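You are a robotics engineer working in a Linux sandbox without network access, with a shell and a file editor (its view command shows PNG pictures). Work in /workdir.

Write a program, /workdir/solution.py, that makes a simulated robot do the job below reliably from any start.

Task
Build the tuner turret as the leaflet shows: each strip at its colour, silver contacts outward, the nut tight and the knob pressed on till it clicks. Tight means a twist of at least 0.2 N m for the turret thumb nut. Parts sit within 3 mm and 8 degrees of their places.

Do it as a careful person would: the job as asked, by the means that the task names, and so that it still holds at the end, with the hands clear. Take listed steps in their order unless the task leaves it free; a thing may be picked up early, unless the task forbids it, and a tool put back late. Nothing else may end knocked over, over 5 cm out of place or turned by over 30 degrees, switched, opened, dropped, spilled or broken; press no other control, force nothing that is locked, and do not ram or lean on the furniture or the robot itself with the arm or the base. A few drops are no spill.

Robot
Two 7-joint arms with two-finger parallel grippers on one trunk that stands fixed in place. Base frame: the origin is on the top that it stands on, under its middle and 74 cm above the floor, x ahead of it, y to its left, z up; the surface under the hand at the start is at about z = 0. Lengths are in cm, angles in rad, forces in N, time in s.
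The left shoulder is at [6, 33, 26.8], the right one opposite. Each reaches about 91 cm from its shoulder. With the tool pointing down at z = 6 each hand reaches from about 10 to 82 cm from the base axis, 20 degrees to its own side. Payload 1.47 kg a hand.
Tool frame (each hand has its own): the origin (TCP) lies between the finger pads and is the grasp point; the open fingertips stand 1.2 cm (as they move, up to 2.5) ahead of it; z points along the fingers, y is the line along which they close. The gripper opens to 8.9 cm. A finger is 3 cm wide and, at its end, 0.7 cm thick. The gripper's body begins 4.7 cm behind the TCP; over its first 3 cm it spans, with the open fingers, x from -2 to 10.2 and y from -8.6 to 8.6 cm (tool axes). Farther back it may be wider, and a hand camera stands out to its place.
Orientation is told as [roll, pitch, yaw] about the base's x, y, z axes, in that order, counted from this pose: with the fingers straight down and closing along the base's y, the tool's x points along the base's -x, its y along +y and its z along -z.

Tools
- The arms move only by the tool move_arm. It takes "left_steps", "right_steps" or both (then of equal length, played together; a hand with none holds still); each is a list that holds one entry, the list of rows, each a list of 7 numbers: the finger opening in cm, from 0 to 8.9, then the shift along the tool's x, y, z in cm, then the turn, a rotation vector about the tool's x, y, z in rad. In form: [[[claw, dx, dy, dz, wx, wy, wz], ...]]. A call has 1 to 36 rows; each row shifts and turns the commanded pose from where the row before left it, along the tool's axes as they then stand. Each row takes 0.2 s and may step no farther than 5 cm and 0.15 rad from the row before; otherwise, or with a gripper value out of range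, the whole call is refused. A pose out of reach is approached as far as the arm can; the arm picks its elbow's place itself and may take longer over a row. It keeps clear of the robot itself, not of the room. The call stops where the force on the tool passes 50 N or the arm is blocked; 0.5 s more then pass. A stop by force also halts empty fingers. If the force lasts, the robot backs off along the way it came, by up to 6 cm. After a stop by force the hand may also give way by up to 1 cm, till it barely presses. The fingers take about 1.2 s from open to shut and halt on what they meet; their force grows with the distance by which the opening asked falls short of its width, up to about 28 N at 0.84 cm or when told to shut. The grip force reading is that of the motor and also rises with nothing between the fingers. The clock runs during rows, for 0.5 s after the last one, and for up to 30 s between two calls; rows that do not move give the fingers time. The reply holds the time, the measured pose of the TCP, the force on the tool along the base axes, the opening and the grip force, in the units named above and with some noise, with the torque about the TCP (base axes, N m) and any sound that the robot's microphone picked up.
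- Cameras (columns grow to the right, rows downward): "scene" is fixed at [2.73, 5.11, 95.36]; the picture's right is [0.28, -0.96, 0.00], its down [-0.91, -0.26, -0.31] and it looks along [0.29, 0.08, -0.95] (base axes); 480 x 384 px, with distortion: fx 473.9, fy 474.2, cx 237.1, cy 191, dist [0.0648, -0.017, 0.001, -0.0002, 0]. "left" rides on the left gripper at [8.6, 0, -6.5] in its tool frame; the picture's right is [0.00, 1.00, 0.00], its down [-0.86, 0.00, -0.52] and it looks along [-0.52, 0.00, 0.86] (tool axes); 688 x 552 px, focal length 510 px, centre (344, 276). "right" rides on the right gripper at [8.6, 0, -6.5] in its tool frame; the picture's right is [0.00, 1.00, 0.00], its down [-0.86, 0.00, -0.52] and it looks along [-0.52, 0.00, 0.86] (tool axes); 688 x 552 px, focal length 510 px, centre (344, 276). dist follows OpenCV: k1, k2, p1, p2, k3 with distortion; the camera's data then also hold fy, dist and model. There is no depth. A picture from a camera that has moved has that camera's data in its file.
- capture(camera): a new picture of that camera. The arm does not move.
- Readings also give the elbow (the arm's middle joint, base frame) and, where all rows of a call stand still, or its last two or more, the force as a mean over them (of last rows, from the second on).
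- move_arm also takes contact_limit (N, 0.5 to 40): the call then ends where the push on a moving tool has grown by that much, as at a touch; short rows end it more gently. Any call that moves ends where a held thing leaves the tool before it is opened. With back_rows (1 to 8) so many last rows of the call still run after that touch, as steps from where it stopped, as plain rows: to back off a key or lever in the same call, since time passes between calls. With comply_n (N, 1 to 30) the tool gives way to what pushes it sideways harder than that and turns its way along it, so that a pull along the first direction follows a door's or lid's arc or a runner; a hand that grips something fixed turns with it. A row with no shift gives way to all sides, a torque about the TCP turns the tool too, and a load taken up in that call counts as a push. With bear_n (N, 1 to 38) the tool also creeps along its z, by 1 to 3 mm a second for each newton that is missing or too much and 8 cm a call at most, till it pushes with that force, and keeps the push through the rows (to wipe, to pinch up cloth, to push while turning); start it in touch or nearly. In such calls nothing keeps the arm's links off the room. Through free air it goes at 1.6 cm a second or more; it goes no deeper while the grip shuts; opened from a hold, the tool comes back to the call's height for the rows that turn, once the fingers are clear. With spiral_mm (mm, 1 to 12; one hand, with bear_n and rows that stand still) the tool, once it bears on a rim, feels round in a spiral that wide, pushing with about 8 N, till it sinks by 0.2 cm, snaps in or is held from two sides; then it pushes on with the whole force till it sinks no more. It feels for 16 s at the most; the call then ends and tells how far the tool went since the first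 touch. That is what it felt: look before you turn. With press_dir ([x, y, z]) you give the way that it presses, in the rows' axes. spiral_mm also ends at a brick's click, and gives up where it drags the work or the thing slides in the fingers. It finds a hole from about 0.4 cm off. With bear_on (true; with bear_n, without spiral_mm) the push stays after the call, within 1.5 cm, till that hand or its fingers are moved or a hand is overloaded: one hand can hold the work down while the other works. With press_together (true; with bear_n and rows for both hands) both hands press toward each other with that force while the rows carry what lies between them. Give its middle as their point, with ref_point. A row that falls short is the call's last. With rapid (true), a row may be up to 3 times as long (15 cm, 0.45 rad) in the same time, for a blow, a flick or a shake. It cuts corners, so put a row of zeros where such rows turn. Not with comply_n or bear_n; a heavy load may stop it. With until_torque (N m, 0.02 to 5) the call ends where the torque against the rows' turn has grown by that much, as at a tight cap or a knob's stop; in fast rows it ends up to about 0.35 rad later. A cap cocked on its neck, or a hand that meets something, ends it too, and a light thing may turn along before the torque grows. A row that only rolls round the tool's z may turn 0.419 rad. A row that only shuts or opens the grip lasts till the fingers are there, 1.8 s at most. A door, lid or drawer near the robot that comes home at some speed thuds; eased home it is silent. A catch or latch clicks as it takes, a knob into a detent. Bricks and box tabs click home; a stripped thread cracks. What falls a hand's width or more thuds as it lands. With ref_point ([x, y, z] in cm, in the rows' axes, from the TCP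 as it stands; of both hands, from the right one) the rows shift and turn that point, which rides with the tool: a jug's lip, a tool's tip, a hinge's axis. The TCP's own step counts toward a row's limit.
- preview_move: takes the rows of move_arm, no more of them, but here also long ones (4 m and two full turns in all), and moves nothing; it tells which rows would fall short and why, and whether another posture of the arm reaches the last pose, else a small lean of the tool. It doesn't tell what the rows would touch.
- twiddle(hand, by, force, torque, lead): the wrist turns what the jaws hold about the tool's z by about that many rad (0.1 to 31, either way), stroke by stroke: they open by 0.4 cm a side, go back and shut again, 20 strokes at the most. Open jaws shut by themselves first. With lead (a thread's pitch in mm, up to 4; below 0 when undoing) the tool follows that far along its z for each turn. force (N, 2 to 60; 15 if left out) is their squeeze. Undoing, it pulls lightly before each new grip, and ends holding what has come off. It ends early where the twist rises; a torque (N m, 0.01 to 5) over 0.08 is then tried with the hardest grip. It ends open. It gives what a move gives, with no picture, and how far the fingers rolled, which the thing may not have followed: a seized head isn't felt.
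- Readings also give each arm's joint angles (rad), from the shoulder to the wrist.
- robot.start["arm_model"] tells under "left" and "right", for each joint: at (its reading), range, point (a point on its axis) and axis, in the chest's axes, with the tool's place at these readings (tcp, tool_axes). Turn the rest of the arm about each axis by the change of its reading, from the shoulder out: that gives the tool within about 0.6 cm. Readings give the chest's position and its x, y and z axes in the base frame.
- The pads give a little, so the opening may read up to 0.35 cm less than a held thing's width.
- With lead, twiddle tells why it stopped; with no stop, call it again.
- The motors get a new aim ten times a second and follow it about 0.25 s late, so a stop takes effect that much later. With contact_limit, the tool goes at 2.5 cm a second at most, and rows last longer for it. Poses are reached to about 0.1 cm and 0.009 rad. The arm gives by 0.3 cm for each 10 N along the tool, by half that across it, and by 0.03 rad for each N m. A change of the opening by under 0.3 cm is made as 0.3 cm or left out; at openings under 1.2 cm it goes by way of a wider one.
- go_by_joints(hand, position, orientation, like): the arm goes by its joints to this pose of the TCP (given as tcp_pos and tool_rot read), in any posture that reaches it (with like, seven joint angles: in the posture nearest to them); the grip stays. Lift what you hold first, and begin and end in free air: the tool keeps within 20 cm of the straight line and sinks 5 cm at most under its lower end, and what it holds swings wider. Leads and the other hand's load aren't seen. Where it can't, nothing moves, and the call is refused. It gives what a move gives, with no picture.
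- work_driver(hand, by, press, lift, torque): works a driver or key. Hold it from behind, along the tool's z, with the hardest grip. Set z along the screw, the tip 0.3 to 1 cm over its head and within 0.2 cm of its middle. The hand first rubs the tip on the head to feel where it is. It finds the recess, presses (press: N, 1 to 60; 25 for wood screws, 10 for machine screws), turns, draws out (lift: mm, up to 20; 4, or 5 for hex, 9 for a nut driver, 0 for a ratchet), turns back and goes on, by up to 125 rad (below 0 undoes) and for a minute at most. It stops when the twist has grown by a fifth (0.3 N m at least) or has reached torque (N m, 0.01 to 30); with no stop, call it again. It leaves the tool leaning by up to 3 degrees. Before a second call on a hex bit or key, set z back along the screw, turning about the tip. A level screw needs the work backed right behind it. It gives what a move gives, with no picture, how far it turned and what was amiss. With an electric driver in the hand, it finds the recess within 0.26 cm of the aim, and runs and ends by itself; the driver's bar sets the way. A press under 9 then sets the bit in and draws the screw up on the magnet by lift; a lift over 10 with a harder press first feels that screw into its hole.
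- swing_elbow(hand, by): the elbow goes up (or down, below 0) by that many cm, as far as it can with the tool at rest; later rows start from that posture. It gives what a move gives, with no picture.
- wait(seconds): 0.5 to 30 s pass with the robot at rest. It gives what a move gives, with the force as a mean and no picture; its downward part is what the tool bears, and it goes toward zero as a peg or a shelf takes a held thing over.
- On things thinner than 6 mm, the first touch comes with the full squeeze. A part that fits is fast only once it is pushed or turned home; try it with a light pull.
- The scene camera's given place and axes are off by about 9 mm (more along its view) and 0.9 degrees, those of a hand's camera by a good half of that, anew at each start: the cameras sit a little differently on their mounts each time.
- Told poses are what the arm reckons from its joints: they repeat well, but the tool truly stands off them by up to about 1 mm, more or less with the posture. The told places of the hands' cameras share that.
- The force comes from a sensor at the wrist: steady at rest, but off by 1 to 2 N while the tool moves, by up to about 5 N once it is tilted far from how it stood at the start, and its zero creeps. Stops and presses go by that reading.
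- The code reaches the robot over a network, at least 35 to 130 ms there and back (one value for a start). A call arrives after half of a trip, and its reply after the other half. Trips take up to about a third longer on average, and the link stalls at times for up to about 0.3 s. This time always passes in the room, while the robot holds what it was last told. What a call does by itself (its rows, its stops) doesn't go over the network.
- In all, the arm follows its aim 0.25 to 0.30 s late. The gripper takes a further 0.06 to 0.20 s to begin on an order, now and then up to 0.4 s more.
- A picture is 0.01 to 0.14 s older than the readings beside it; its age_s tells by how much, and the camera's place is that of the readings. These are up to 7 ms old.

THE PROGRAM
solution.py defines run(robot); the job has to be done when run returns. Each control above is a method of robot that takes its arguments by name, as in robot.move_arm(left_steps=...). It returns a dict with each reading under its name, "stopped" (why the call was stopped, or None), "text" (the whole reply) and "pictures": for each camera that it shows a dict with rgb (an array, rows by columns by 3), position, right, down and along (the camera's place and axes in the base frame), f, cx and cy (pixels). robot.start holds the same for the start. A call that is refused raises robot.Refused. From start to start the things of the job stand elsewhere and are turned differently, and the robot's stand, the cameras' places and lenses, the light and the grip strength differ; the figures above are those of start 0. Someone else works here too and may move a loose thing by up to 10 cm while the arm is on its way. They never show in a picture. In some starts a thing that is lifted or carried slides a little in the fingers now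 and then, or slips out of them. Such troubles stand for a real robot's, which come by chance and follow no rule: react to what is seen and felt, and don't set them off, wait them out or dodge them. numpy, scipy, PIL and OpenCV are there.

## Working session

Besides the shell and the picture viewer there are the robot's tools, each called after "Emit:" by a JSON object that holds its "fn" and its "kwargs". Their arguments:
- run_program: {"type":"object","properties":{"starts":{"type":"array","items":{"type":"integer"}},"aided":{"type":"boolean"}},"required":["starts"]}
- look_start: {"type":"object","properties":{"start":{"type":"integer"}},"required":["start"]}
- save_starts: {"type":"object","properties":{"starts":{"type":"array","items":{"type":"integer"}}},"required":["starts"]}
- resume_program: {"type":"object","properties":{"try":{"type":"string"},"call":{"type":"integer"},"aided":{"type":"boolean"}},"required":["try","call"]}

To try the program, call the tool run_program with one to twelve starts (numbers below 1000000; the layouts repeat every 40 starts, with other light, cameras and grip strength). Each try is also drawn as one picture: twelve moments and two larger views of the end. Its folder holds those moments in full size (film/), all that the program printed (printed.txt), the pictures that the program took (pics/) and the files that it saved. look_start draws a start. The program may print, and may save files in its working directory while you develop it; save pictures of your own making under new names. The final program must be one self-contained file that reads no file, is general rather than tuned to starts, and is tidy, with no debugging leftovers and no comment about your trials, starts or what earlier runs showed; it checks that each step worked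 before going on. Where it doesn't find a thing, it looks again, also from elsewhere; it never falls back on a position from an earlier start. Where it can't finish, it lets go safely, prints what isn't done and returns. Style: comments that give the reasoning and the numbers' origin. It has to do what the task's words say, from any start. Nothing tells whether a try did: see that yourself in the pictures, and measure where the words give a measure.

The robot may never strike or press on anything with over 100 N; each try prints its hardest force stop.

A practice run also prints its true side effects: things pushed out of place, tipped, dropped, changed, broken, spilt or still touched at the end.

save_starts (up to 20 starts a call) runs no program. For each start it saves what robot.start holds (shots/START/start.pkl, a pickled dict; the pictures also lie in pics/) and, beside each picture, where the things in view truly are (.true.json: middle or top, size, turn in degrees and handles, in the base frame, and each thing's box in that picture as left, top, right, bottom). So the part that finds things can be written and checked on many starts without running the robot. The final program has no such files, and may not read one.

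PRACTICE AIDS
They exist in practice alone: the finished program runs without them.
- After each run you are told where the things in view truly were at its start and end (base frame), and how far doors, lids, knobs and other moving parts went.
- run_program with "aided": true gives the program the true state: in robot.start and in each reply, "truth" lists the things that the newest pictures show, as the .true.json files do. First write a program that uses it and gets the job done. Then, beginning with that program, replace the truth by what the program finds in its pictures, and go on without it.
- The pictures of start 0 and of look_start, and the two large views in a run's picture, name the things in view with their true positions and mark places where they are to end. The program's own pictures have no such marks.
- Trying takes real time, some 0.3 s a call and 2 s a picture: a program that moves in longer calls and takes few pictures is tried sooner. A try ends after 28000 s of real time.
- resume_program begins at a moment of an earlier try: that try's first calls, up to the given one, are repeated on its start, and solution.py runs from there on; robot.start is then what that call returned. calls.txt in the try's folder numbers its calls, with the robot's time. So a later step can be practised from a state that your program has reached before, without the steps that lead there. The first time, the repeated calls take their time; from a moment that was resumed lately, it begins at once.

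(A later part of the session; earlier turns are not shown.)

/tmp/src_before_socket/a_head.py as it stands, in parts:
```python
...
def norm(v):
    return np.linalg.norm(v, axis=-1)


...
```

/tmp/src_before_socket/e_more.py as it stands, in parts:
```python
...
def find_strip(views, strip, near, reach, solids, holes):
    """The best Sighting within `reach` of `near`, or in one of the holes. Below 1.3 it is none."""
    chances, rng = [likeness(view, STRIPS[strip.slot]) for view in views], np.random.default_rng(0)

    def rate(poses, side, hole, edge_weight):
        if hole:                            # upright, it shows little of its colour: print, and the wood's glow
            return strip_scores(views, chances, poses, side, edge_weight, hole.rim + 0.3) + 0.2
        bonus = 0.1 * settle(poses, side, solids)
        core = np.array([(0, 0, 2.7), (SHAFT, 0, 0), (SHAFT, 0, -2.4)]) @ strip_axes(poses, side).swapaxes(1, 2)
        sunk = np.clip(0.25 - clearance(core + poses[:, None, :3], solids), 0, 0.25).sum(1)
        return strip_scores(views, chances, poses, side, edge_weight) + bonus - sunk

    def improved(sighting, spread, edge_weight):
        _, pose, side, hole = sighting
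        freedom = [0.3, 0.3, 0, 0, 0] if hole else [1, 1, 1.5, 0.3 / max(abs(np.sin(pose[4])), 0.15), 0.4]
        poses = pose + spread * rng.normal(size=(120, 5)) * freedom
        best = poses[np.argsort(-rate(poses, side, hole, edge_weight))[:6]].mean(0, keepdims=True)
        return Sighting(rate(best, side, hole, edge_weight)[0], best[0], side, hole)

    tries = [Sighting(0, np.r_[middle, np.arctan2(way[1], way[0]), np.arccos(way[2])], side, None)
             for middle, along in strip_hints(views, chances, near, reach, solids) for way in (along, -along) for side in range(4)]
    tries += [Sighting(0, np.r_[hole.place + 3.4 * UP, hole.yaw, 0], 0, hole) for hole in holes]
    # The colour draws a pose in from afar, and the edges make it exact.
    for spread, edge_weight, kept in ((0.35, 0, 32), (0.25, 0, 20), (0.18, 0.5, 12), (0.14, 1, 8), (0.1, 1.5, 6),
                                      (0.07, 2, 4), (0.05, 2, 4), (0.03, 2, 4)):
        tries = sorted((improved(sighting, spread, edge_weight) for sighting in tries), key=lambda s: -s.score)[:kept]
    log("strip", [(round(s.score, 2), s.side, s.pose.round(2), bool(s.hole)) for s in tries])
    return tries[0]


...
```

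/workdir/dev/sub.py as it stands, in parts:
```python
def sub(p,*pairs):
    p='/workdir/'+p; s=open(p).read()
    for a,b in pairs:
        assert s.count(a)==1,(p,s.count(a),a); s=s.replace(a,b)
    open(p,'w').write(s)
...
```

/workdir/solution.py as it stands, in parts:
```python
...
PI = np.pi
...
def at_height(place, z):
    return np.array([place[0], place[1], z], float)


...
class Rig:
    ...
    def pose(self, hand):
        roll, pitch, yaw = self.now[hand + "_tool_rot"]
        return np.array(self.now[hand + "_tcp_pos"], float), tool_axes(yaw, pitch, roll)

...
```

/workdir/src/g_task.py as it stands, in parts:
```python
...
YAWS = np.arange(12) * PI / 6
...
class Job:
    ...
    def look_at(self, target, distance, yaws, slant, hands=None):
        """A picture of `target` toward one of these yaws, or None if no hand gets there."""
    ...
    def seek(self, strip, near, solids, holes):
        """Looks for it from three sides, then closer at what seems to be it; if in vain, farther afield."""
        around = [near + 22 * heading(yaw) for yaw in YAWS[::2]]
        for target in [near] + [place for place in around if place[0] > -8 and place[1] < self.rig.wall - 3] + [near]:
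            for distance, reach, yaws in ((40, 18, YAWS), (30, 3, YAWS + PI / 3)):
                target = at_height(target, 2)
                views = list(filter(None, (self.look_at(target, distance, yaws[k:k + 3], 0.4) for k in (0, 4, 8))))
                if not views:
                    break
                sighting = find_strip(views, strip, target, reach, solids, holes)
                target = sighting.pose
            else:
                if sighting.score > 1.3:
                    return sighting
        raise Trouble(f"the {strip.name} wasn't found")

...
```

```bash
cd /workdir && ls runs | tail -20; for d in runs/032*4[456]; do echo "## $d"; grep -h "^DROP\|^STRAY\|^stray\|TROUBLE\|SETBACK\|^strip \[" $d/log.txt | cut -c1-260; done
```

```text
031_start86
031_start87
031_start88
031_start89
031_start90
032_start41
032_start42
032_start43
032_start44
032_start45
032_start46
032_start47
032_start49
033_start49
034_start42
034_start44
034_start46
034_start49
034_start51
034_start52
## runs/032_start44
DROP yellow strip h 17.6 0.75 [28.38 34.15 18.23]
SETBACK the yellow strip slipped out of the fingers [28.38 34.15 18.23]
strip [(np.float64(2.23), 0, array([29.71, 38.19,  0.6 , -0.18,  1.57]), False), (np.float64(2.23), 0, array([29.73, 38.19,  0.6 , -0.18,  1.57]), False), (np.float64(2.11), 2, array([29.78, 38.17,  0.41, -0.19,  1.5 ]), False), (np.float64(2.11), 2, array([29
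strip [(np.float64(2.25), 0, array([29.84, 38.21,  0.6 , -0.18,  1.57]), False), (np.float64(1.94), 3, array([29.88, 38.42,  0.6 , -0.23,  1.57]), False), (np.float64(1.86), 1, array([29.8 , 38.16,  0.6 , -0.18,  1.57]), False), (np.float64(1.74), 2, array([29
STRAY yellow strip score 2.25 side 0 hole False [29.84 38.21  0.6  -0.18  1.57] err [0.04 0.01 0.  ] tilt 90 90
stray left lay 1.15 1.9 [26.99 38.74  2.68] [ 0.    0.   -0.18]
strip [(np.float64(2.2), 0, array([29.39,  4.96,  0.6 ,  2.64,  1.57]), False), (np.float64(2.2), 0, array([29.39,  4.97,  0.6 ,  2.63,  1.57]), False), (np.float64(2.06), 2, array([29.37,  5.  ,  0.41,  2.64,  1.5 ]), False), (np.float64(2.02), 3, array([29.3
strip [(np.float64(2.25), 0, array([29.41,  4.98,  0.6 ,  2.63,  1.57]), False), (np.float64(2.25), 0, array([29.4 ,  4.99,  0.6 ,  2.63,  1.57]), False), (np.float64(1.87), 1, array([29.46,  5.03,  0.6 ,  2.64,  1.57]), False), (np.float64(1.87), 1, array([29
STRAY yellow strip score 2.25 side 0 hole False [29.41  4.98  0.6   2.63  1.57] err [ 0.01 -0.02  0.  ] tilt 90 90
stray left stand 1.2 2.5 [27.31  6.15  2.96] [ 0.   -0.26 -0.51]
SETBACK the yellow strip isn't where it was 
strip [(np.float64(2.26), 0, array([32.22,  6.96,  0.6 ,  0.72,  1.57]), False), (np.float64(2.19), 2, array([32.27,  6.94,  0.41,  0.73,  1.5 ]), False), (np.float64(2.19), 2, array([32.28,  6.93,  0.41,  0.73,  1.5 ]), False), (np.float64(2.19), 3, array([32
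strip [(np.float64(2.38), 0, array([32.28,  6.95,  0.6 ,  0.72,  1.57]), False), (np.float64(2.38), 0, array([32.27,  6.94,  0.6 ,  0.72,  1.57]), False), (np.float64(1.99), 2, array([32.4 ,  6.87,  0.41,  0.74,  1.5 ]), False), (np.float64(1.98), 2, array([32
STRAY yellow strip score 2.38 side 0 hole False [32.28  6.95  0.6   0.72  1.57] err [0.08 0.05 0.  ] tilt 90 90
stray left stand 1.2 2.2 [34.35  8.77  3.11] [ 0.   -0.52 -2.42]
DROP purple strip h 6.3 0 [37.88 53.38  6.86]
SETBACK the purple strip slipped out of the fingers [37.88 53.38  6.86]
strip [(np.float64(1.83), 2, array([36.82, 54.01,  5.92,  2.55,  0.28]), False), (np.float64(1.73), 3, array([36.9 , 53.88,  5.97,  2.5 ,  0.33]), False), (np.float64(1.68), 0, array([36.91, 53.75,  3.9 ,  5.97,  0.  ]), True), (np.float64(1.65), 0, array([37.
strip [(np.float64(1.48), 0, array([36.99, 53.09,  6.14,  2.19,  0.56]), False), (np.float64(1.46), 0, array([36.79, 53.29,  5.84,  2.02,  0.43]), False), (np.float64(1.45), 2, array([36.58, 53.55,  6.02,  2.18,  0.3 ]), False), (np.float64(1.41), 0, array([36
STRAY purple strip score 1.48 side 0 hole False [36.99 53.09  6.14  2.19  0.56] err [-0.21 -0.81  0.44] tilt 32 20
stray left stand 1.2 0.6 [36.16 54.26 10.03] [ 0.    0.   -0.95]
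SETBACK stray the fingers missed the purple strip 
strip [(np.float64(1.6), 3, array([36.31, 53.96,  6.4 , -0.19,  0.  ]), False), (np.float64(1.6), 2, array([36.36, 53.81,  6.39,  1.61,  0.18]), False), (np.float64(1.58), 3, array([35.97, 53.5 ,  5.72,  1.49,  0.24]), False), (np.float64(1.57), 0, array([37.2
strip [(np.float64(1.53), 1, array([36.85, 53.96,  5.71,  2.82,  0.25]), False), (np.float64(1.52), 0, array([36.75, 53.18,  5.85,  2.01,  0.35]), False), (np.float64(1.48), 0, array([36.75, 53.53,  5.66,  3.06,  0.24]), False), (np.float64(1.44), 3, array([35
STRAY purple strip score 1.53 side 1 hole False [36.85 53.96  5.71  2.82  0.25] err [0.05 0.46 0.11] tilt 14 17
stray left stand 1.2 0.8 [35.65 53.51  9.67] [ 0.28  0.51 -1.75]
SETBACK the purple strip isn't where it was 
strip [(np.float64(2.27), 0, array([31.4 ,  2.04,  0.6 , -1.44,  1.57]), False), (np.float64(2.27), 0, array([31.41,  2.03,  0.6 , -1.44,  1.57]), False), (np.float64(2.04), 1, array([31.36,  2.  ,  0.6 , -1.44,  1.57]), False), (np.float64(2.04), 1, array([31
strip [(np.float64(2.29), 0, array([31.46,  2.  ,  0.6 , -1.45,  1.57]), False), (np.float64(2.29), 0, array([31.47,  1.99,  0.6 , -1.45,  1.57]), False), (np.float64(1.94), 3, array([31.49,  1.97,  0.6 , -1.44,  1.57]), False), (np.float64(1.93), 1, array([31
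STRAY purple strip score 2.29 side 0 hole False [31.46  2.    0.6  -1.45  1.57] err [0.06 0.   0.  ] tilt 90 90
stray right stand 1.2 2.2 [31.81 -0.74  3.11] [-0.   -0.52  1.7 ]
DROP brown strip h 17.6 0.93 [29.38 26.15 17.95]
SETBACK the brown strip slipped out of the fingers [29.38 26.15 17.95]
strip [(np.float64(1.85), 0, array([15.48, 19.35,  0.6 ,  1.3 ,  1.57]), False), (np.float64(1.83), 3, array([15.35, 19.34,  0.6 ,  1.27,  1.57]), False), (np.float64(1.75), 2, array([15.61, 19.32,  0.41,  1.31,  1.5 ]), False), (np.float64(1.74), 2, array([15
strip [(np.float64(1.8), 0, array([15.44, 19.42,  0.6 ,  1.28,  1.57]), False), (np.float64(1.8), 0, array([15.45, 19.44,  0.6 ,  1.28,  1.57]), False), (np.float64(1.62), 2, array([15.56, 19.38,  0.41,  1.3 ,  1.5 ]), False), (np.float64(1.62), 1, array([15.6
STRAY brown strip score 1.8 side 0 hole False [15.44 19.42  0.6   1.28  1.57] err [0.04 0.02 0.  ] tilt 90 90
stray left lay 1.2 1.0 [16.29 22.3   2.96] [ 0.    0.26 -1.86]
SETBACK stray the fingers met something over the brown strip 
strip [(np.float64(1.74), 0, array([15.41, 19.44,  0.6 ,  1.29,  1.57]), False), (np.float64(1.74), 0, array([15.42, 19.43,  0.6 ,  1.29,  1.57]), False), (np.float64(1.69), 2, array([15.43, 19.48,  0.41,  1.28,  1.5 ]), False), (np.float64(1.69), 2, array([15
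strip [(np.float64(1.79), 0, array([15.42, 19.47,  0.6 ,  1.29,  1.57]), False), (np.float64(1.66), 3, array([15.25, 19.51,  0.6 ,  1.24,  1.57]), False), (np.float64(1.66), 3, array([15.25, 19.52,  0.6 ,  1.24,  1.57]), False), (np.float64(1.65), 2, array([15
STRAY brown strip score 1.79 side 0 hole False [15.42 19.47  0.6   1.29  1.57] err [0.02 0.07 0.  ] tilt 90 90
stray left lay 1.2 1.2 [15.31 19.08  2.68] [ 0.    0.   -1.85]
SETBACK stray the fingers met something over the brown strip 
strip [(np.float64(1.76), 0, array([15.61, 19.41,  0.6 ,  1.25,  1.57]), False), (np.float64(1.75), 0, array([15.64, 19.52,  0.6 ,  1.25,  1.57]), False), (np.float64(1.66), 1, array([15.84, 19.31,  0.6 ,  1.28,  1.57]), False), (np.float64(1.66), 2, array([15
strip [(np.float64(1.79), 0, array([15.62, 19.4 ,  0.6 ,  1.25,  1.57]), False), (np.float64(1.79), 0, array([15.64, 19.45,  0.6 ,  1.25,  1.57]), False), (np.float64(1.63), 2, array([15.73, 19.34,  0.41,  1.27,  1.5 ]), False), (np.float64(1.62), 1, array([15
STRAY brown strip score 1.79 side 0 hole False [15.62 19.4   0.6   1.25  1.57] err [0.02 0.1  0.  ] tilt 90 90
stray left lay 1.15 2.3 [14.72 16.65  2.68] [ 0.    0.   -1.89]
strip [(np.float64(1.8), 0, array([29.36,  4.96,  0.6 , -2.08,  1.57]), False), (np.float64(1.75), 2, array([29.37,  4.95,  0.41, -2.08,  1.5 ]), False), (np.float64(1.7), 1, array([29.33,  5.03,  0.6 , -2.07,  1.57]), False), (np.float64(1.69), 3, array([29.5
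strip [(np.float64(1.86), 0, array([29.41,  4.99,  0.6 , -2.08,  1.57]), False), (np.float64(1.8), 2, array([29.39,  5.  ,  0.41, -2.08,  1.5 ]), False), (np.float64(1.8), 2, array([29.39,  4.99,  0.41, -2.09,  1.5 ]), False), (np.float64(1.8), 2, array([29.39
STRAY brown strip score 1.86 side 0 hole False [29.41  4.99  0.6  -2.08  1.57] err [ 0.01 -0.01  0.  ] tilt 90 90
stray left stand 1.2 3.0 [28.23  2.9   2.96] [ 0.   -0.26  1.06]
DROP teal strip h 12.1 0 [25.24 48.76 12.61]
SETBACK the teal strip slipped out of the fingers [25.24 48.76 12.61]
strip [(np.float64(2.42), 0, array([24.63, 38.87,  0.6 , -2.91,  1.57]), False), (np.float64(2.42), 0, array([24.64, 38.88,  0.6 , -2.91,  1.57]), False), (np.float64(2.42), 0, array([24.64, 38.87,  0.6 , -2.92,  1.57]), False), (np.float64(2.19), 3, array([24
strip [(np.float64(2.33), 0, array([24.6 , 38.95,  0.6 , -2.92,  1.57]), False), (np.float64(2.33), 0, array([24.59, 38.95,  0.6 , -2.91,  1.57]), False), (np.float64(1.92), 3, array([24.61, 38.85,  0.6 , -2.95,  1.57]), False), (np.float64(1.89), 1, array([24
STRAY teal strip score 2.33 side 0 hole False [24.6  38.95  0.6  -2.92  1.57] err [-0.    0.05  0.  ] tilt 90 90
stray left lay 1.2 0.7 [21.97 38.35  2.68] [ 0.    0.   -2.92]
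strip [(np.float64(2.28), 0, array([29.4 ,  4.98,  0.6 , -1.56,  1.57]), False), (np.float64(2.28), 0, array([29.4 ,  4.98,  0.6 , -1.56,  1.57]), False), (np.float64(2.28), 0, array([29.4 ,  4.98,  0.6 , -1.56,  1.57]), False), (np.float64(1.94), 1, array([29
strip [(np.float64(2.15), 0, array([29.4 ,  5.01,  0.6 , -1.56,  1.57]), False), (np.float64(2.14), 0, array([29.4 ,  5.01,  0.6 , -1.56,  1.57]), False), (np.float64(1.83), 1, array([29.35,  4.98,  0.6 , -1.54,  1.57]), False), (np.float64(1.82), 2, array([29
STRAY teal strip score 2.15 side 0 hole False [29.4   5.01  0.6  -1.56  1.57] err [0.   0.01 0.  ] tilt 90 90
stray right stand 1.2 2.2 [29.42  2.25  3.11] [ 0.   -0.52  1.58]
SETBACK the fingers missed the teal strip 
strip [(np.float64(2.24), 2, array([27.59,  3.9 ,  0.41, -2.61,  1.5 ]), False), (np.float64(2.24), 2, array([27.58,  3.89,  0.41, -2.61,  1.5 ]), False), (np.float64(2.04), 2, array([27.49,  3.82,  0.41,  0.53,  1.5 ]), False), (np.float64(2.04), 2, array([27
strip [(np.float64(2.26), 2, array([27.63,  3.95,  0.41, -2.61,  1.5 ]), False), (np.float64(2.26), 2, array([27.64,  3.94,  0.41, -2.61,  1.5 ]), False), (np.float64(1.9), 2, array([27.59,  3.89,  0.41,  0.52,  1.5 ]), False), (np.float64(1.9), 2, array([27.6
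STRAY teal strip score 2.26 side 2 hole False [27.63  3.95  0.41 -2.61  1.5 ] err [ 0.03 -0.05  0.01] tilt 86 86
stray right stand 1.2 2.3 [25.57  2.74  2.96] [ 0.   -0.26  0.53]
## runs/032_start45
DROP red strip h 10.3 0 [24.66 24.13 10.75]
SETBACK the red strip slipped out of the fingers [24.66 24.13 10.75]
strip [(np.float64(2.06), 3, array([23.55, 21.31,  0.6 , -0.1 ,  1.57]), False), (np.float64(2.06), 3, array([23.55, 21.31,  0.6 , -0.1 ,  1.57]), False), (np.float64(1.76), 1, array([23.48, 21.34,  0.6 , -3.23,  1.57]), False), (np.float64(1.76), 1, array([23
strip [(np.float64(2.06), 3, array([23.57, 21.28,  0.6 , -0.11,  1.57]), False), (np.float64(2.05), 3, array([23.62, 21.28,  0.6 , -0.11,  1.57]), False), (np.float64(2.0), 3, array([23.69, 21.26,  0.6 , -0.11,  1.57]), False), (np.float64(1.67), 1, array([23.
STRAY red strip score 2.06 side 3 hole False [23.57 21.28  0.6  -0.11  1.57] err [0.07 0.08 0.  ] tilt 90 90
TROUBLE the fingers can't get at the red strip
DROP green strip h 14.7 0 [29.71 27.93 15.25]
SETBACK the green strip slipped out of the fingers [29.71 27.93 15.25]
strip [(np.float64(1.41), 3, array([27.53, 14.07,  4.8 , -3.16,  0.  ]), False), (np.float64(1.38), 2, array([30.29, 27.31,  5.91, -1.11,  0.31]), False), (np.float64(1.35), 0, array([30.22, 27.38,  6.35, -1.09,  0.42]), False), (np.float64(1.29), 3, array([30
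strip [(np.float64(1.26), 0, array([29.76,  9.77,  6.2 ,  0.51,  0.  ]), True), (np.float64(1.16), 0, array([24.4 ,  6.68,  6.2 , -2.63,  0.  ]), True), (np.float64(1.15), 0, array([30.58,  8.22,  6.2 , -0.01,  0.  ]), True), (np.float64(1.15), 0, array([26.89
strip [(np.float64(1.29), 0, array([29.56, 27.74,  3.9 ,  6.23,  0.  ]), True), (np.float64(1.27), 0, array([30.13, 27.76,  3.9 ,  3.09,  0.  ]), True), (np.float64(0.85), 1, array([48.77,  8.32,  6.29, -1.4 ,  2.27]), False), (np.float64(0.8), 1, array([49.22
strip [(np.float64(1.28), 1, array([30.04, 26.99,  5.72, -0.41,  0.29]), False), (np.float64(1.22), 0, array([29.9 , 27.15,  5.87, -0.47,  0.39]), False), (np.float64(1.13), 1, array([30.45, 26.63,  6.4 ,  0.25,  0.  ]), False), (np.float64(1.11), 1, array([30
strip [(np.float64(0.73), 0, array([30.17, 28.1 ,  3.9 ,  3.09,  0.  ]), True), (np.float64(0.65), 0, array([29.45, 28.1 ,  3.9 ,  6.23,  0.  ]), True), (np.float64(0.59), 0, array([24.79, 32.31,  3.9 ,  6.23,  0.  ]), True), (np.float64(0.5), 0, array([25.19,
strip [(np.float64(1.26), 0, array([29.98, 27.52,  5.6 , -0.95,  0.42]), False), (np.float64(1.23), 0, array([30.2 , 27.55,  3.9 ,  3.09,  0.  ]), True), (np.float64(1.22), 1, array([30.07, 27.36,  5.53, -0.93,  0.44]), False), (np.float64(1.12), 0, array([29.
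strip [(np.float64(1.2), 0, array([20.22, 36.2 ,  3.9 ,  3.09,  0.  ]), True), (np.float64(1.07), 0, array([19.81, 36.23,  3.9 ,  6.23,  0.  ]), True), (np.float64(1.05), 0, array([24.54, 32.27,  3.9 ,  6.23,  0.  ]), True), (np.float64(1.02), 0, array([25.1 ,
strip [(np.float64(1.35), 0, array([29.29, 27.53,  3.9 ,  6.23,  0.  ]), True), (np.float64(1.27), 0, array([29.92, 27.65,  3.9 ,  3.09,  0.  ]), True), (np.float64(0.9), 0, array([24.36, 24.27,  3.9 ,  3.09,  0.  ]), True), (np.float64(0.88), 0, array([24.2 ,
STRAY green strip score 1.35 side 0 hole True [29.29 27.53  3.9   6.23  0.  ] err [-0.91  0.13 -1.5 ] tilt 0 16
SETBACK the green strip isn't where it was 
strip [(np.float64(1.42), 0, array([26.66, 13.76,  4.39,  0.04,  2.91]), False), (np.float64(1.35), 0, array([26.88, 10.59,  6.2 ,  1.56,  0.  ]), True), (np.float64(1.33), 0, array([30.3 , 27.34,  6.33, -1.08,  0.4 ]), False), (np.float64(1.33), 1, array([26.
strip [(np.float64(1.18), 0, array([29.09,  5.54,  6.2 , -1.06,  0.  ]), True), (np.float64(1.16), 0, array([27.16,  4.58,  6.2 , -1.58,  0.  ]), True), (np.float64(1.13), 0, array([30.78,  8.02,  6.2 , -0.01,  0.  ]), True), (np.float64(1.12), 0, array([28.16
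strip [(np.float64(1.49), 1, array([48.39,  7.85,  6.54, -0.99,  2.49]), False), (np.float64(1.36), 2, array([48.81,  7.6 ,  5.24,  1.78,  0.61]), False), (np.float64(1.36), 3, array([48.77,  7.21,  5.37,  1.77,  0.86]), False), (np.float64(0.61), 0, array([29
strip [(np.float64(0.82), 1, array([48.69,  7.31,  6.21, -0.96,  2.79]), False), (np.float64(0.78), 2, array([48.68,  7.16,  6.2 ,  2.35,  0.41]), False), (np.float64(0.72), 3, array([48.57,  7.48,  6.92, -1.03,  2.58]), False), (np.float64(0.2), 0, array([30.
strip [(np.float64(0.65), 0, array([29.35, 28.2 ,  3.9 ,  6.23,  0.  ]), True), (np.float64(0.57), 0, array([29.84, 28.17,  3.9 ,  3.08,  0.  ]), True), (np.float64(0.49), 0, array([24.27, 32.3 ,  3.9 ,  6.23,  0.  ]), True), (np.float64(0.48), 0, array([19.36
strip [(np.float64(1.3), 3, array([30.32, 27.69,  5.43, -1.2 ,  0.44]), False), (np.float64(1.26), 1, array([30.06, 27.04,  5.65, -0.45,  0.3 ]), False), (np.float64(1.25), 0, array([30.05, 27.75,  5.53, -1.1 ,  0.46]), False), (np.float64(1.18), 0, array([29.
strip [(np.float64(1.15), 0, array([20.21, 36.18,  3.9 ,  3.08,  0.  ]), True), (np.float64(1.14), 0, array([23.97, 32.2 ,  3.9 ,  6.23,  0.  ]), True), (np.float64(1.09), 0, array([25.04, 32.2 ,  3.9 ,  3.08,  0.  ]), True), (np.float64(0.87), 1, array([29.29
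< truncated lines 114-124 >
...0, array([28.79,  5.05,  6.2 , -1.06,  0.  ]), True), (np.float64(1.13), 0, array([24.09,  6.67,  6.2 , -2.63,  0.  ]), True), (np.float64(1.08), 0, array([27.2 ,
STRAY green strip score 1.36 side 0 hole True [29.98  9.46  6.2   0.51  0.  ] err [ -0.22 -17.94   0.8 ] tilt 0 16
SETBACK the fingers missed the green strip 
strip [(np.float64(1.36), 2, array([30.29, 27.3 ,  5.5 , -0.6 ,  0.3 ]), False), (np.float64(1.35), 0, array([29.93, 27.59,  5.6 , -0.64,  0.47]), False), (np.float64(1.31), 0, array([29.77,  9.81,  6.2 ,  0.51,  0.  ]), True), (np.float64(1.29), 2, array([30.
strip [(np.float64(1.24), 0, array([29.84, 27.22,  5.65, -0.51,  0.39]), False), (np.float64(1.14), 1, array([29.98, 27.13,  5.76, -0.7 ,  0.42]), False), (np.float64(1.13), 1, array([30.42, 26.57,  6.4 ,  0.06,  0.  ]), False), (np.float64(1.09), 1, array([30
strip [(np.float64(1.24), 0, array([29.97,  9.89,  6.2 ,  0.51,  0.  ]), True), (np.float64(1.06), 0, array([30.62,  7.81,  6.2 , -0.01,  0.  ]), True), (np.float64(1.02), 1, array([48.78,  7.43,  6.35, -1.23,  2.74]), False), (np.float64(1.0), 2, array([48.9 
strip [(np.float64(1.34), 0, array([29.97,  9.52,  6.2 ,  0.51,  0.  ]), True), (np.float64(1.2), 0, array([28.78,  5.09,  6.2 , -1.06,  0.  ]), True), (np.float64(1.13), 0, array([24.14,  6.67,  6.2 , -2.63,  0.  ]), True), (np.float64(1.09), 0, array([27.21,
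STRAY green strip score 1.34 side 0 hole True [29.97  9.52  6.2   0.51  0.  ] err [ -0.23 -17.88   0.8 ] tilt 0 16
SETBACK the fingers missed the green strip 
strip [(np.float64(1.33), 0, array([30.16, 27.02,  6.32, -0.27,  0.33]), False), (np.float64(1.33), 2, array([30.27, 26.92,  5.61, -0.29,  0.27]), False), (np.float64(1.31), 0, array([30.12, 27.39,  5.88, -0.86,  0.43]), False), (np.float64(1.3), 0, array([29.
strip [(np.float64(1.17), 1, array([30.  , 27.09,  5.55, -0.71,  0.39]), False), (np.float64(1.16), 0, array([29.66, 26.65,  5.59,  0.08,  0.42]), False), (np.float64(1.13), 1, array([30.46, 26.57,  6.4 ,  0.02,  0.  ]), False), (np.float64(1.08), 1, array([30
strip [(np.float64(1.22), 0, array([29.96,  9.87,  6.2 ,  0.51,  0.  ]), True), (np.float64(1.21), 3, array([49.33,  5.73,  6.91, -2.  ,  0.38]), False), (np.float64(1.2), 1, array([48.88,  6.3 ,  5.46, -1.33,  0.25]), False), (np.float64(1.16), 3, array([48.8
strip [(np.float64(1.39), 0, array([30.  ,  9.44,  6.2 ,  0.51,  0.  ]), True), (np.float64(1.11), 0, array([24.08,  6.64,  6.2 , -2.63,  0.  ]), True), (np.float64(1.06), 0, array([27.13,  5.01,  6.2 , -1.58,  0.  ]), True), (np.float64(1.04), 0, array([25.38
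STRAY green strip score 1.39 side 0 hole True [30.    9.44  6.2   0.51  0.  ] err [ -0.2  -17.96   0.8 ] tilt 0 16
SETBACK the fingers missed the green strip 
strip [(np.float64(1.33), 0, array([29.78,  9.83,  6.2 ,  0.51,  0.  ]), True), (np.float64(1.22), 0, array([25.81,  4.8 ,  6.2 , -2.11,  0.  ]), True), (np.float64(1.19), 1, array([30.41, 27.58,  6.42, -1.41,  0.6 ]), False), (np.float64(1.19), 3, array([30.7
strip [(np.float64(1.22), 0, array([29.91,  9.55,  6.2 ,  0.51,  0.  ]), True), (np.float64(1.17), 0, array([28.79,  5.09,  6.2 , -1.06,  0.  ]), True), (np.float64(1.08), 0, array([25.35,  4.77,  6.2 , -2.11,  0.  ]), True), (np.float64(1.02), 0, array([30.02
strip [(np.float64(1.18), 0, array([29.98,  9.89,  6.2 ,  0.51,  0.  ]), True), (np.float64(1.15), 3, array([48.86,  6.1 ,  6.42,  1.32,  2.94]), False), (np.float64(1.07), 0, array([30.1 ,  6.31,  6.2 , -0.54,  0.  ]), True), (np.float64(1.02), 3, array([48.8
strip [(np.float64(1.34), 0, array([30.01,  9.47,  6.2 ,  0.51,  0.  ]), True), (np.float64(1.19), 0, array([28.8 ,  5.06,  6.2 , -1.06,  0.  ]), True), (np.float64(1.15), 0, array([24.13,  6.66,  6.2 , -2.63,  0.  ]), True), (np.float64(1.09), 0, array([27.21
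STRAY green strip score 1.34 side 0 hole True [30.01  9.47  6.2   0.51  0.  ] err [ -0.19 -17.93   0.8 ] tilt 0 16
SETBACK the fingers missed the green strip 
strip [(np.float64(1.34), 0, array([30.16, 27.42,  6.02, -0.87,  0.5 ]), False), (np.float64(1.28), 0, array([29.81,  9.79,  6.2 ,  0.51,  0.  ]), True), (np.float64(1.24), 3, array([30.74, 27.34,  6.09, -1.44,  0.44]), False), (np.float64(1.22), 0, array([25.
strip [(np.float64(1.32), 3, array([30.19, 27.24,  5.58, -1.01,  0.35]), False), (np.float64(1.13), 1, array([29.94, 27.16,  5.89, -0.68,  0.42]), False), (np.float64(1.1), 2, array([30.65, 26.8 ,  6.4 ,  0.31,  0.  ]), False), (np.float64(1.08), 1, array([30.
STRAY green strip score 1.32 side 3 hole False [30.19 27.24  5.58 -1.01  0.35] err [-0.01 -0.16  0.18] tilt 20 16
stray left stand 1.2 0.4 [30.45 26.84  9.9 ] [ 0.    0.26 -1.01]
SETBACK stray the fingers missed the green strip 
strip [(np.float64(1.71), 0, array([29.81, 27.89,  3.9 ,  3.09,  0.  ]), True), (np.float64(1.63), 0, array([29.62, 27.86,  3.9 ,  6.23,  0.  ]), True), (np.float64(1.35), 0, array([29.92,  9.7 ,  6.2 ,  0.51,  0.  ]), True), (np.float64(1.32), 0, array([30.2 
strip [(np.float64(1.72), 0, array([29.8 , 27.9 ,  3.9 ,  3.09,  0.  ]), True), (np.float64(1.6), 0, array([29.6 , 27.92,  3.9 ,  6.23,  0.  ]), True), (np.float64(1.04), 0, array([29.41, 28.17,  8.5 , -1.05,  2.85]), False), (np.float64(1.04), 3, array([29.4 
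STRAY green strip score 1.72 side 0 hole True [29.8  27.9   3.9   3.09  0.  ] err [0.1 0.  0. ] tilt 0 0
DROP grey strip h 7.1 0 [19.92 32.36  7.59]
SETBACK the grey strip slipped out of the fingers [19.92 32.36  7.59]
strip [(np.float64(2.1), 2, array([24.9 , 34.29,  3.41,  0.64,  1.5 ]), False), (np.float64(1.88), 2, array([25.  , 34.34,  3.41, -2.5 ,  1.5 ]), False), (np.float64(1.87), 2, array([25.  , 34.34,  3.41, -2.51,  1.5 ]), False), (np.float64(1.8), 1, array([24.8
strip [(np.float64(2.12), 2, array([24.86, 34.31,  3.41,  0.64,  1.5 ]), False), (np.float64(2.12), 2, array([24.86, 34.32,  3.41,  0.64,  1.5 ]), False), (np.float64(1.89), 2, array([24.88, 34.35,  3.41, -2.47,  1.5 ]), False), (np.float64(1.89), 2, array([24
STRAY grey strip score 2.12 side 2 hole False [24.86 34.31  3.41  0.64  1.5 ] err [0.06 0.01 0.01] tilt 86 86
stray left lay 1.2 1.3 [23.8  33.53  5.66] [-0.    0.    0.64]
strip [(np.float64(2.08), 2, array([31.05, -5.15,  0.41,  1.55,  1.5 ]), False), (np.float64(2.08), 2, array([31.05, -5.14,  0.41,  1.56,  1.5 ]), False), (np.float64(2.08), 2, array([31.05, -5.14,  0.41,  1.56,  1.5 ]), False), (np.float64(1.97), 2, array([31
strip [(np.float64(2.03), 2, array([31.13, -5.03,  0.41,  1.56,  1.5 ]), False), (np.float64(2.03), 2, array([31.12, -5.03,  0.41,  1.56,  1.5 ]), False), (np.float64(1.77), 2, array([31.11, -4.95,  0.41, -1.57,  1.5 ]), False), (np.float64(1.77), 2, array([31
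STRAY grey strip score 2.03 side 2 hole False [31.13 -5.03  0.41  1.56  1.5 ] err [0.13 0.07 0.01] tilt 86 86
stray right lay 1.2 1.0 [31.17 -2.04  2.96] [ 0.    0.26 -1.58]
strip [(np.float64(2.16), 2, array([30.92, -5.13,  0.41,  1.04,  1.5 ]), False), (np.float64(2.16), 2, array([30.92, -5.13,  0.41,  1.04,  1.5 ]), False), (np.float64(2.15), 2, array([30.93, -5.11,  0.41,  1.04,  1.5 ]), False), (np.float64(1.96), 2, array([30
strip [(np.float64(1.98), 2, array([31.  , -5.14,  0.41,  1.04,  1.5 ]), False), (np.float64(1.77), 2, array([31.27, -4.67,  0.41,  1.05,  1.5 ]), False), (np.float64(1.75), 2, array([30.76, -5.54,  0.41,  1.04,  1.5 ]), False), (np.float64(1.72), 2, array([31
STRAY grey strip score 1.98 side 2 hole False [31.   -5.14  0.41  1.04  1.5 ] err [ 0.1  -0.04  0.01] tilt 86 86
stray right stand 1.2 2.3 [32.2  -3.07  2.96] [ 0.   -0.26 -2.1 ]
SETBACK the black strip isn't where it was 
strip [(np.float64(1.88), 2, array([30.15, 44.29,  0.41,  0.07,  1.5 ]), False), (np.float64(1.87), 2, array([30.15, 44.29,  0.41,  0.07,  1.5 ]), False), (np.float64(1.79), 0, array([30.07, 44.5 ,  0.6 ,  0.06,  1.57]), False), (np.float64(1.79), 0, array([30
strip [(np.float64(1.87), 2, array([30.1 , 44.4 ,  0.41,  0.07,  1.5 ]), False), (np.float64(1.86), 2, array([30.08, 44.39,  0.41,  0.08,  1.5 ]), False), (np.float64(1.64), 2, array([30.22, 44.41,  0.41, -3.08,  1.5 ]), False), (np.float64(1.62), 2, array([30
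STRAY black strip score 1.87 side 2 hole False [30.1  44.4   0.41  0.07  1.5 ] err [ 0.2  -0.    0.01] tilt 86 86
stray left stand 1.2 3.0 [32.49 44.57  2.96] [ 0.   -0.26 -3.07]
TROUBLE the black strip can't be put down
## runs/032_start46
DROP orange strip h 11.2 0 [20.77 55.79 11.75]
SETBACK the orange strip slipped out of the fingers [20.77 55.79 11.75]
strip [(np.float64(1.9), 0, array([17.01, 62.7 ,  0.6 ,  1.21,  1.57]), False), (np.float64(1.82), 3, array([16.74, 62.8 ,  0.6 ,  1.15,  1.57]), False), (np.float64(1.82), 3, array([16.74, 62.79,  0.6 ,  1.15,  1.57]), False), (np.float64(1.79), 1, array([17.
strip [(np.float64(2.21), 0, array([16.98, 62.65,  0.6 ,  1.2 ,  1.57]), False), (np.float64(2.21), 0, array([16.98, 62.66,  0.6 ,  1.2 ,  1.57]), False), (np.float64(1.91), 2, array([17.12, 62.63,  0.41,  1.22,  1.5 ]), False), (np.float64(1.91), 2, array([17
STRAY orange strip score 2.21 side 0 hole False [16.98 62.65  0.6   1.2   1.57] err [0.08 0.05 0.  ] tilt 90 90
stray left lay 1.2 1.0 [18.06 65.45  2.96] [ 0.   -0.26  1.2 ]
strip [(np.float64(1.9), 0, array([29.54,  5.29,  0.6 ,  0.53,  1.57]), False), (np.float64(1.83), 2, array([29.61,  5.3 ,  0.41,  0.54,  1.5 ]), False), (np.float64(1.73), 1, array([29.64,  5.18,  0.6 ,  0.56,  1.57]), False), (np.float64(1.69), 3, array([29.
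strip [(np.float64(1.98), 0, array([29.57,  5.34,  0.6 ,  0.53,  1.57]), False), (np.float64(1.98), 0, array([29.57,  5.35,  0.6 ,  0.53,  1.57]), False), (np.float64(1.67), 2, array([29.66,  5.25,  0.41,  0.55,  1.5 ]), False), (np.float64(1.67), 2, array([29
STRAY orange strip score 1.98 side 0 hole False [29.57  5.34  0.6   0.53  1.57] err [-0.03 -0.06  0.  ] tilt 90 90
stray left stand 1.2 2.9 [31.64  6.56  2.96] [ 0.   -0.26 -2.61]
SETBACK stray the fingers missed the orange strip 
strip [(np.float64(1.97), 0, array([38.14, 10.06,  0.6 ,  0.53,  1.57]), False), (np.float64(1.97), 0, array([38.14, 10.07,  0.6 ,  0.54,  1.57]), False), (np.float64(1.87), 2, array([38.16, 10.06,  0.41,  0.54,  1.5 ]), False), (np.float64(1.87), 2, array([38
strip [(np.float64(2.11), 0, array([38.22, 10.04,  0.6 ,  0.53,  1.57]), False), (np.float64(2.11), 0, array([38.23, 10.05,  0.6 ,  0.53,  1.57]), False), (np.float64(2.08), 0, array([38.3 , 10.09,  0.6 ,  0.53,  1.57]), False), (np.float64(1.84), 2, array([38
STRAY orange strip score 2.11 side 0 hole False [38.22 10.04  0.6   0.53  1.57] err [ 0.02 -0.16  0.  ] tilt 90 90
stray left lay 1.2 0.7 [40.55 11.41  2.68] [0.   0.   0.53]
strip [(np.float64(1.89), 0, array([29.66,  5.32,  0.6 ,  0.02,  1.57]), False), (np.float64(1.76), 2, array([29.68,  5.27,  0.41,  0.02,  1.5 ]), False), (np.float64(1.75), 1, array([29.65,  5.24,  0.6 ,  0.03,  1.57]), False), (np.float64(1.7), 3, array([29.
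strip [(np.float64(1.84), 0, array([29.65,  5.33,  0.6 ,  0.01,  1.57]), False), (np.float64(1.58), 3, array([29.66,  5.62,  0.6 , -0.06,  1.57]), False), (np.float64(1.53), 1, array([29.66,  5.3 ,  0.6 ,  0.02,  1.57]), False), (np.float64(1.47), 2, array([29
STRAY orange strip score 1.84 side 0 hole False [29.65  5.33  0.6   0.01  1.57] err [-0.05 -0.07  0.  ] tilt 90 90
stray right stand 1.2 2.2 [32.41  5.37  3.11] [ 0.   -0.52 -3.13]
DROP blue strip h 7.1 0 [14.22 45.85  7.64]
SETBACK the blue strip slipped out of the fingers [14.22 45.85  7.64]
strip [(np.float64(2.09), 3, array([ 4.78, 50.16,  0.6 ,  0.33,  1.57]), False), (np.float64(1.85), 3, array([ 5.26, 50.35,  0.6 ,  0.34,  1.57]), False), (np.float64(1.79), 3, array([ 5.28, 50.33,  0.99,  0.33,  1.37]), False), (np.float64(1.72), 1, array([ 5
strip [(np.float64(2.21), 3, array([ 4.91, 50.26,  0.6 ,  0.33,  1.57]), False), (np.float64(2.2), 3, array([ 4.92, 50.26,  0.6 ,  0.34,  1.57]), False), (np.float64(1.78), 2, array([ 4.98, 50.17,  0.41,  0.37,  1.5 ]), False), (np.float64(1.78), 2, array([ 4.
STRAY blue strip score 2.21 side 3 hole False [ 4.91 50.26  0.6   0.33  1.57] err [0.01 0.06 0.  ] tilt 90 90
stray left lay 1.2 0.8 [ 7.47 51.14  2.68] [-0.    0.    0.33]
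strip [(np.float64(2.1), 3, array([29.66,  5.44,  0.6 , -1.05,  1.57]), False), (np.float64(1.83), 3, array([29.86,  5.12,  0.6 , -1.03,  1.57]), False), (np.float64(1.65), 1, array([29.1 ,  5.08,  0.6 , -0.89,  1.57]), False), (np.float64(1.65), 1, array([29.
strip [(np.float64(2.06), 3, array([29.66,  5.51,  0.6 , -1.06,  1.57]), False), (np.float64(2.06), 3, array([29.66,  5.5 ,  0.6 , -1.06,  1.57]), False), (np.float64(2.06), 3, array([29.66,  5.5 ,  0.6 , -1.06,  1.57]), False), (np.float64(1.84), 3, array([29
STRAY blue strip score 2.06 side 3 hole False [29.66  5.51  0.6  -1.06  1.57] err [-0.04 -0.09  0.  ] tilt 90 90
stray right stand 1.2 2.1 [31.32  2.53  3.  ] [-0.    0.79 -1.06]
DROP white strip h 5.4 0 [20.44 46.4   5.92]
SETBACK the white strip slipped out of the fingers [20.44 46.4   5.92]
strip [(np.float64(1.96), 0, array([20.45, 46.28,  3.9 ,  2.56,  0.  ]), True), (np.float64(1.76), 0, array([20.39, 46.29,  3.9 ,  5.7 ,  0.  ]), True), (np.float64(1.01), 0, array([24.07, 26.39,  6.2 , -2.61,  0.  ]), True), (np.float64(0.97), 0, array([28.49
strip [(np.float64(1.67), 0, array([20.48, 46.34,  3.9 ,  2.56,  0.  ]), True), (np.float64(1.5), 0, array([20.4 , 46.24,  3.9 ,  5.7 ,  0.  ]), True), (np.float64(1.25), 2, array([20.22, 46.6 ,  6.4 ,  1.9 ,  0.  ]), False), (np.float64(1.16), 1, array([20.02
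STRAY white strip score 1.67 side 0 hole True [20.48 46.34  3.9   2.56  0.  ] err [ 0.08 -0.06  0.  ] tilt 0 0
DROP pink strip h 17.6 0.93 [26.14 26.45 18.02]
SETBACK the pink strip slipped out of the fingers [26.14 26.45 18.02]
strip [(np.float64(1.46), 0, array([23.79, 26.62,  6.2 , -2.61,  0.  ]), True), (np.float64(1.32), 0, array([25.47, 25.3 ,  6.2 , -2.09,  0.  ]), True), (np.float64(1.29), 2, array([24.36, 26.34,  7.93,  2.9 ,  2.01]), False), (np.float64(1.26), 2, array([26.8
strip [(np.float64(1.24), 1, array([22.94, 25.23,  2.  , -1.09,  1.57]), False), (np.float64(1.24), 0, array([23.96, 26.56,  6.2 , -2.61,  0.  ]), True), (np.float64(1.16), 3, array([22.98, 25.28,  2.  , -1.1 ,  1.57]), False), (np.float64(1.1), 2, array([22.8
strip [(np.float64(1.07), 1, array([27.67, 22.26,  5.49,  3.04,  2.21]), False), (np.float64(1.06), 3, array([27.63, 21.78,  5.41,  2.94,  2.25]), False), (np.float64(1.05), 2, array([27.72, 21.75,  5.26,  2.88,  2.14]), False), (np.float64(1.0), 0, array([27.
strip [(np.float64(1.34), 1, array([22.78, 25.24,  2.  , -0.96,  1.57]), False), (np.float64(1.32), 1, array([22.63, 24.97,  2.  , -0.91,  1.57]), False), (np.float64(1.3), 3, array([23.2 , 25.2 ,  2.  , -1.03,  1.57]), False), (np.float64(1.3), 3, array([23.2
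STRAY pink strip score 1.34 side 1 hole False [22.78 25.24  2.   -0.96  1.57] err [-3.92 -1.36 -9.4 ] tilt 90 6
TROUBLE the fingers can't get at the pink strip
```

```bash
cd /workdir && grep -h "^STRAY" runs/032*/log.txt runs/034*/log.txt | python -c "
import sys,re
import numpy as np
for l in sys.stdin:
    m=re.match(r'STRAY (\w+) strip score ([\d.]+) side (\d) hole (\w+) \[(.*?)\](?: err \[(.*?)\] tilt (-?\d+) (\d+))?',l)
    e=np.array(m[6].split(),float) if m[6] else np.zeros(3)
    if m[4]=='True' or float(m[2])<1.7 or np.linalg.norm(e)>0.3: print(m[1],m[2],m[4],m[5],'err',np.linalg.norm(e).round(2),m[7],m[8])
"
```

```text
pink 2.0 True 32.21 28.55  3.9   3.47  0.   err 0.15 0 0
orange 2.1 True 22.32 51.7   3.9   3.07  0.   err 0.12 0 3
blue 1.9 True 26.15 17.87  3.9   3.16  0.   err 0.09 0 0
purple 1.48 False 36.99 53.09  6.14  2.19  0.56 err 0.95 32 20
purple 1.53 False 36.85 53.96  5.71  2.82  0.25 err 0.48 14 17
green 1.35 True 29.29 27.53  3.9   6.23  0.   err 1.76 0 16
green 1.32 True 30.    9.47  6.2   0.51  0.   err 17.95 0 16
green 1.36 True 29.98  9.46  6.2   0.51  0.   err 17.96 0 16
green 1.34 True 29.97  9.52  6.2   0.51  0.   err 17.9 0 16
green 1.39 True 30.    9.44  6.2   0.51  0.   err 17.98 0 16
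green 1.34 True 30.01  9.47  6.2   0.51  0.   err 17.95 0 16
green 1.32 False 30.19 27.24  5.58 -1.01  0.35 err 0.24 20 16
green 1.72 True 29.8  27.9   3.9   3.09  0.   err 0.1 0 0
white 1.67 True 20.48 46.34  3.9   2.56  0.   err 0.1 0 0
pink 1.34 False 22.78 25.24  2.   -0.96  1.57 err 10.28 90 6
yellow 2.06 True 22.66 30.1   3.9   3.19  0.   err 0.12 0 0
brown 1.65 False 26.23 19.79  0.6  -2.93  1.57 err 0.11 90 90
brown 1.62 False 19.34 -4.35  0.6   1.56  1.57 err 0.06 90 90
green 1.92 True 27.03 21.33  6.2   1.58  0.   err 0.04 0 0
black 1.53 True 35.7  43.09  3.9   2.69  0.   err 0.01 0 0
```

```bash
cd /workdir && cat > /tmp/e.py <<'EOF'
exec(open('/workdir/dev/sub.py').read())
sub('src/e_more.py',('hole.rim + 0.3) + 0.2','hole.rim + 0.3) + 0.1'),
('[(round(s.score, 2), s.side, s.pose.round(2), bool(s.hole)) for s in tries]','[(round(float(s.score), 2), s.side, s.pose.round(2).tolist(), bool(s.hole)) for s in tries[:3]]'))
sub('src/g_task.py',
('''            for distance, reach, yaws in ((40, 18, YAWS), (30, 3, YAWS + PI / 3)):
                target = at_height(target, 2)
                views = list(filter(None, (self.look_at(target, distance, yaws[k:k + 3], 0.4) for k in (0, 4, 8))))
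                if not views:
                    break
                sighting = find_strip(views, strip, target, reach, solids, holes)
                target = sighting.pose
''','''            target, slant = at_height(target, 2), 0.4
            for distance, reach, yaws in ((40, 18, YAWS), (30, 3, YAWS + PI / 3)):
                views = list(filter(None, (self.look_at(target, distance, yaws[k:k + 3], slant) for k in (0, 4, 8))))
                if not views:
                    break
                sighting = find_strip(views, strip, target, reach, solids, holes)
                target, slant = sighting.pose[:3], 0.4 + 0.3 * abs(np.cos(sighting.pose[4]))    # a steep one from lower down
'''))
EOF
python /tmp/e.py && python dev/build.py dev/hooks.py dev/x_drop.py && python -c "import ast;ast.parse(open('solution.py').read())"
```

```text
(no output)
```

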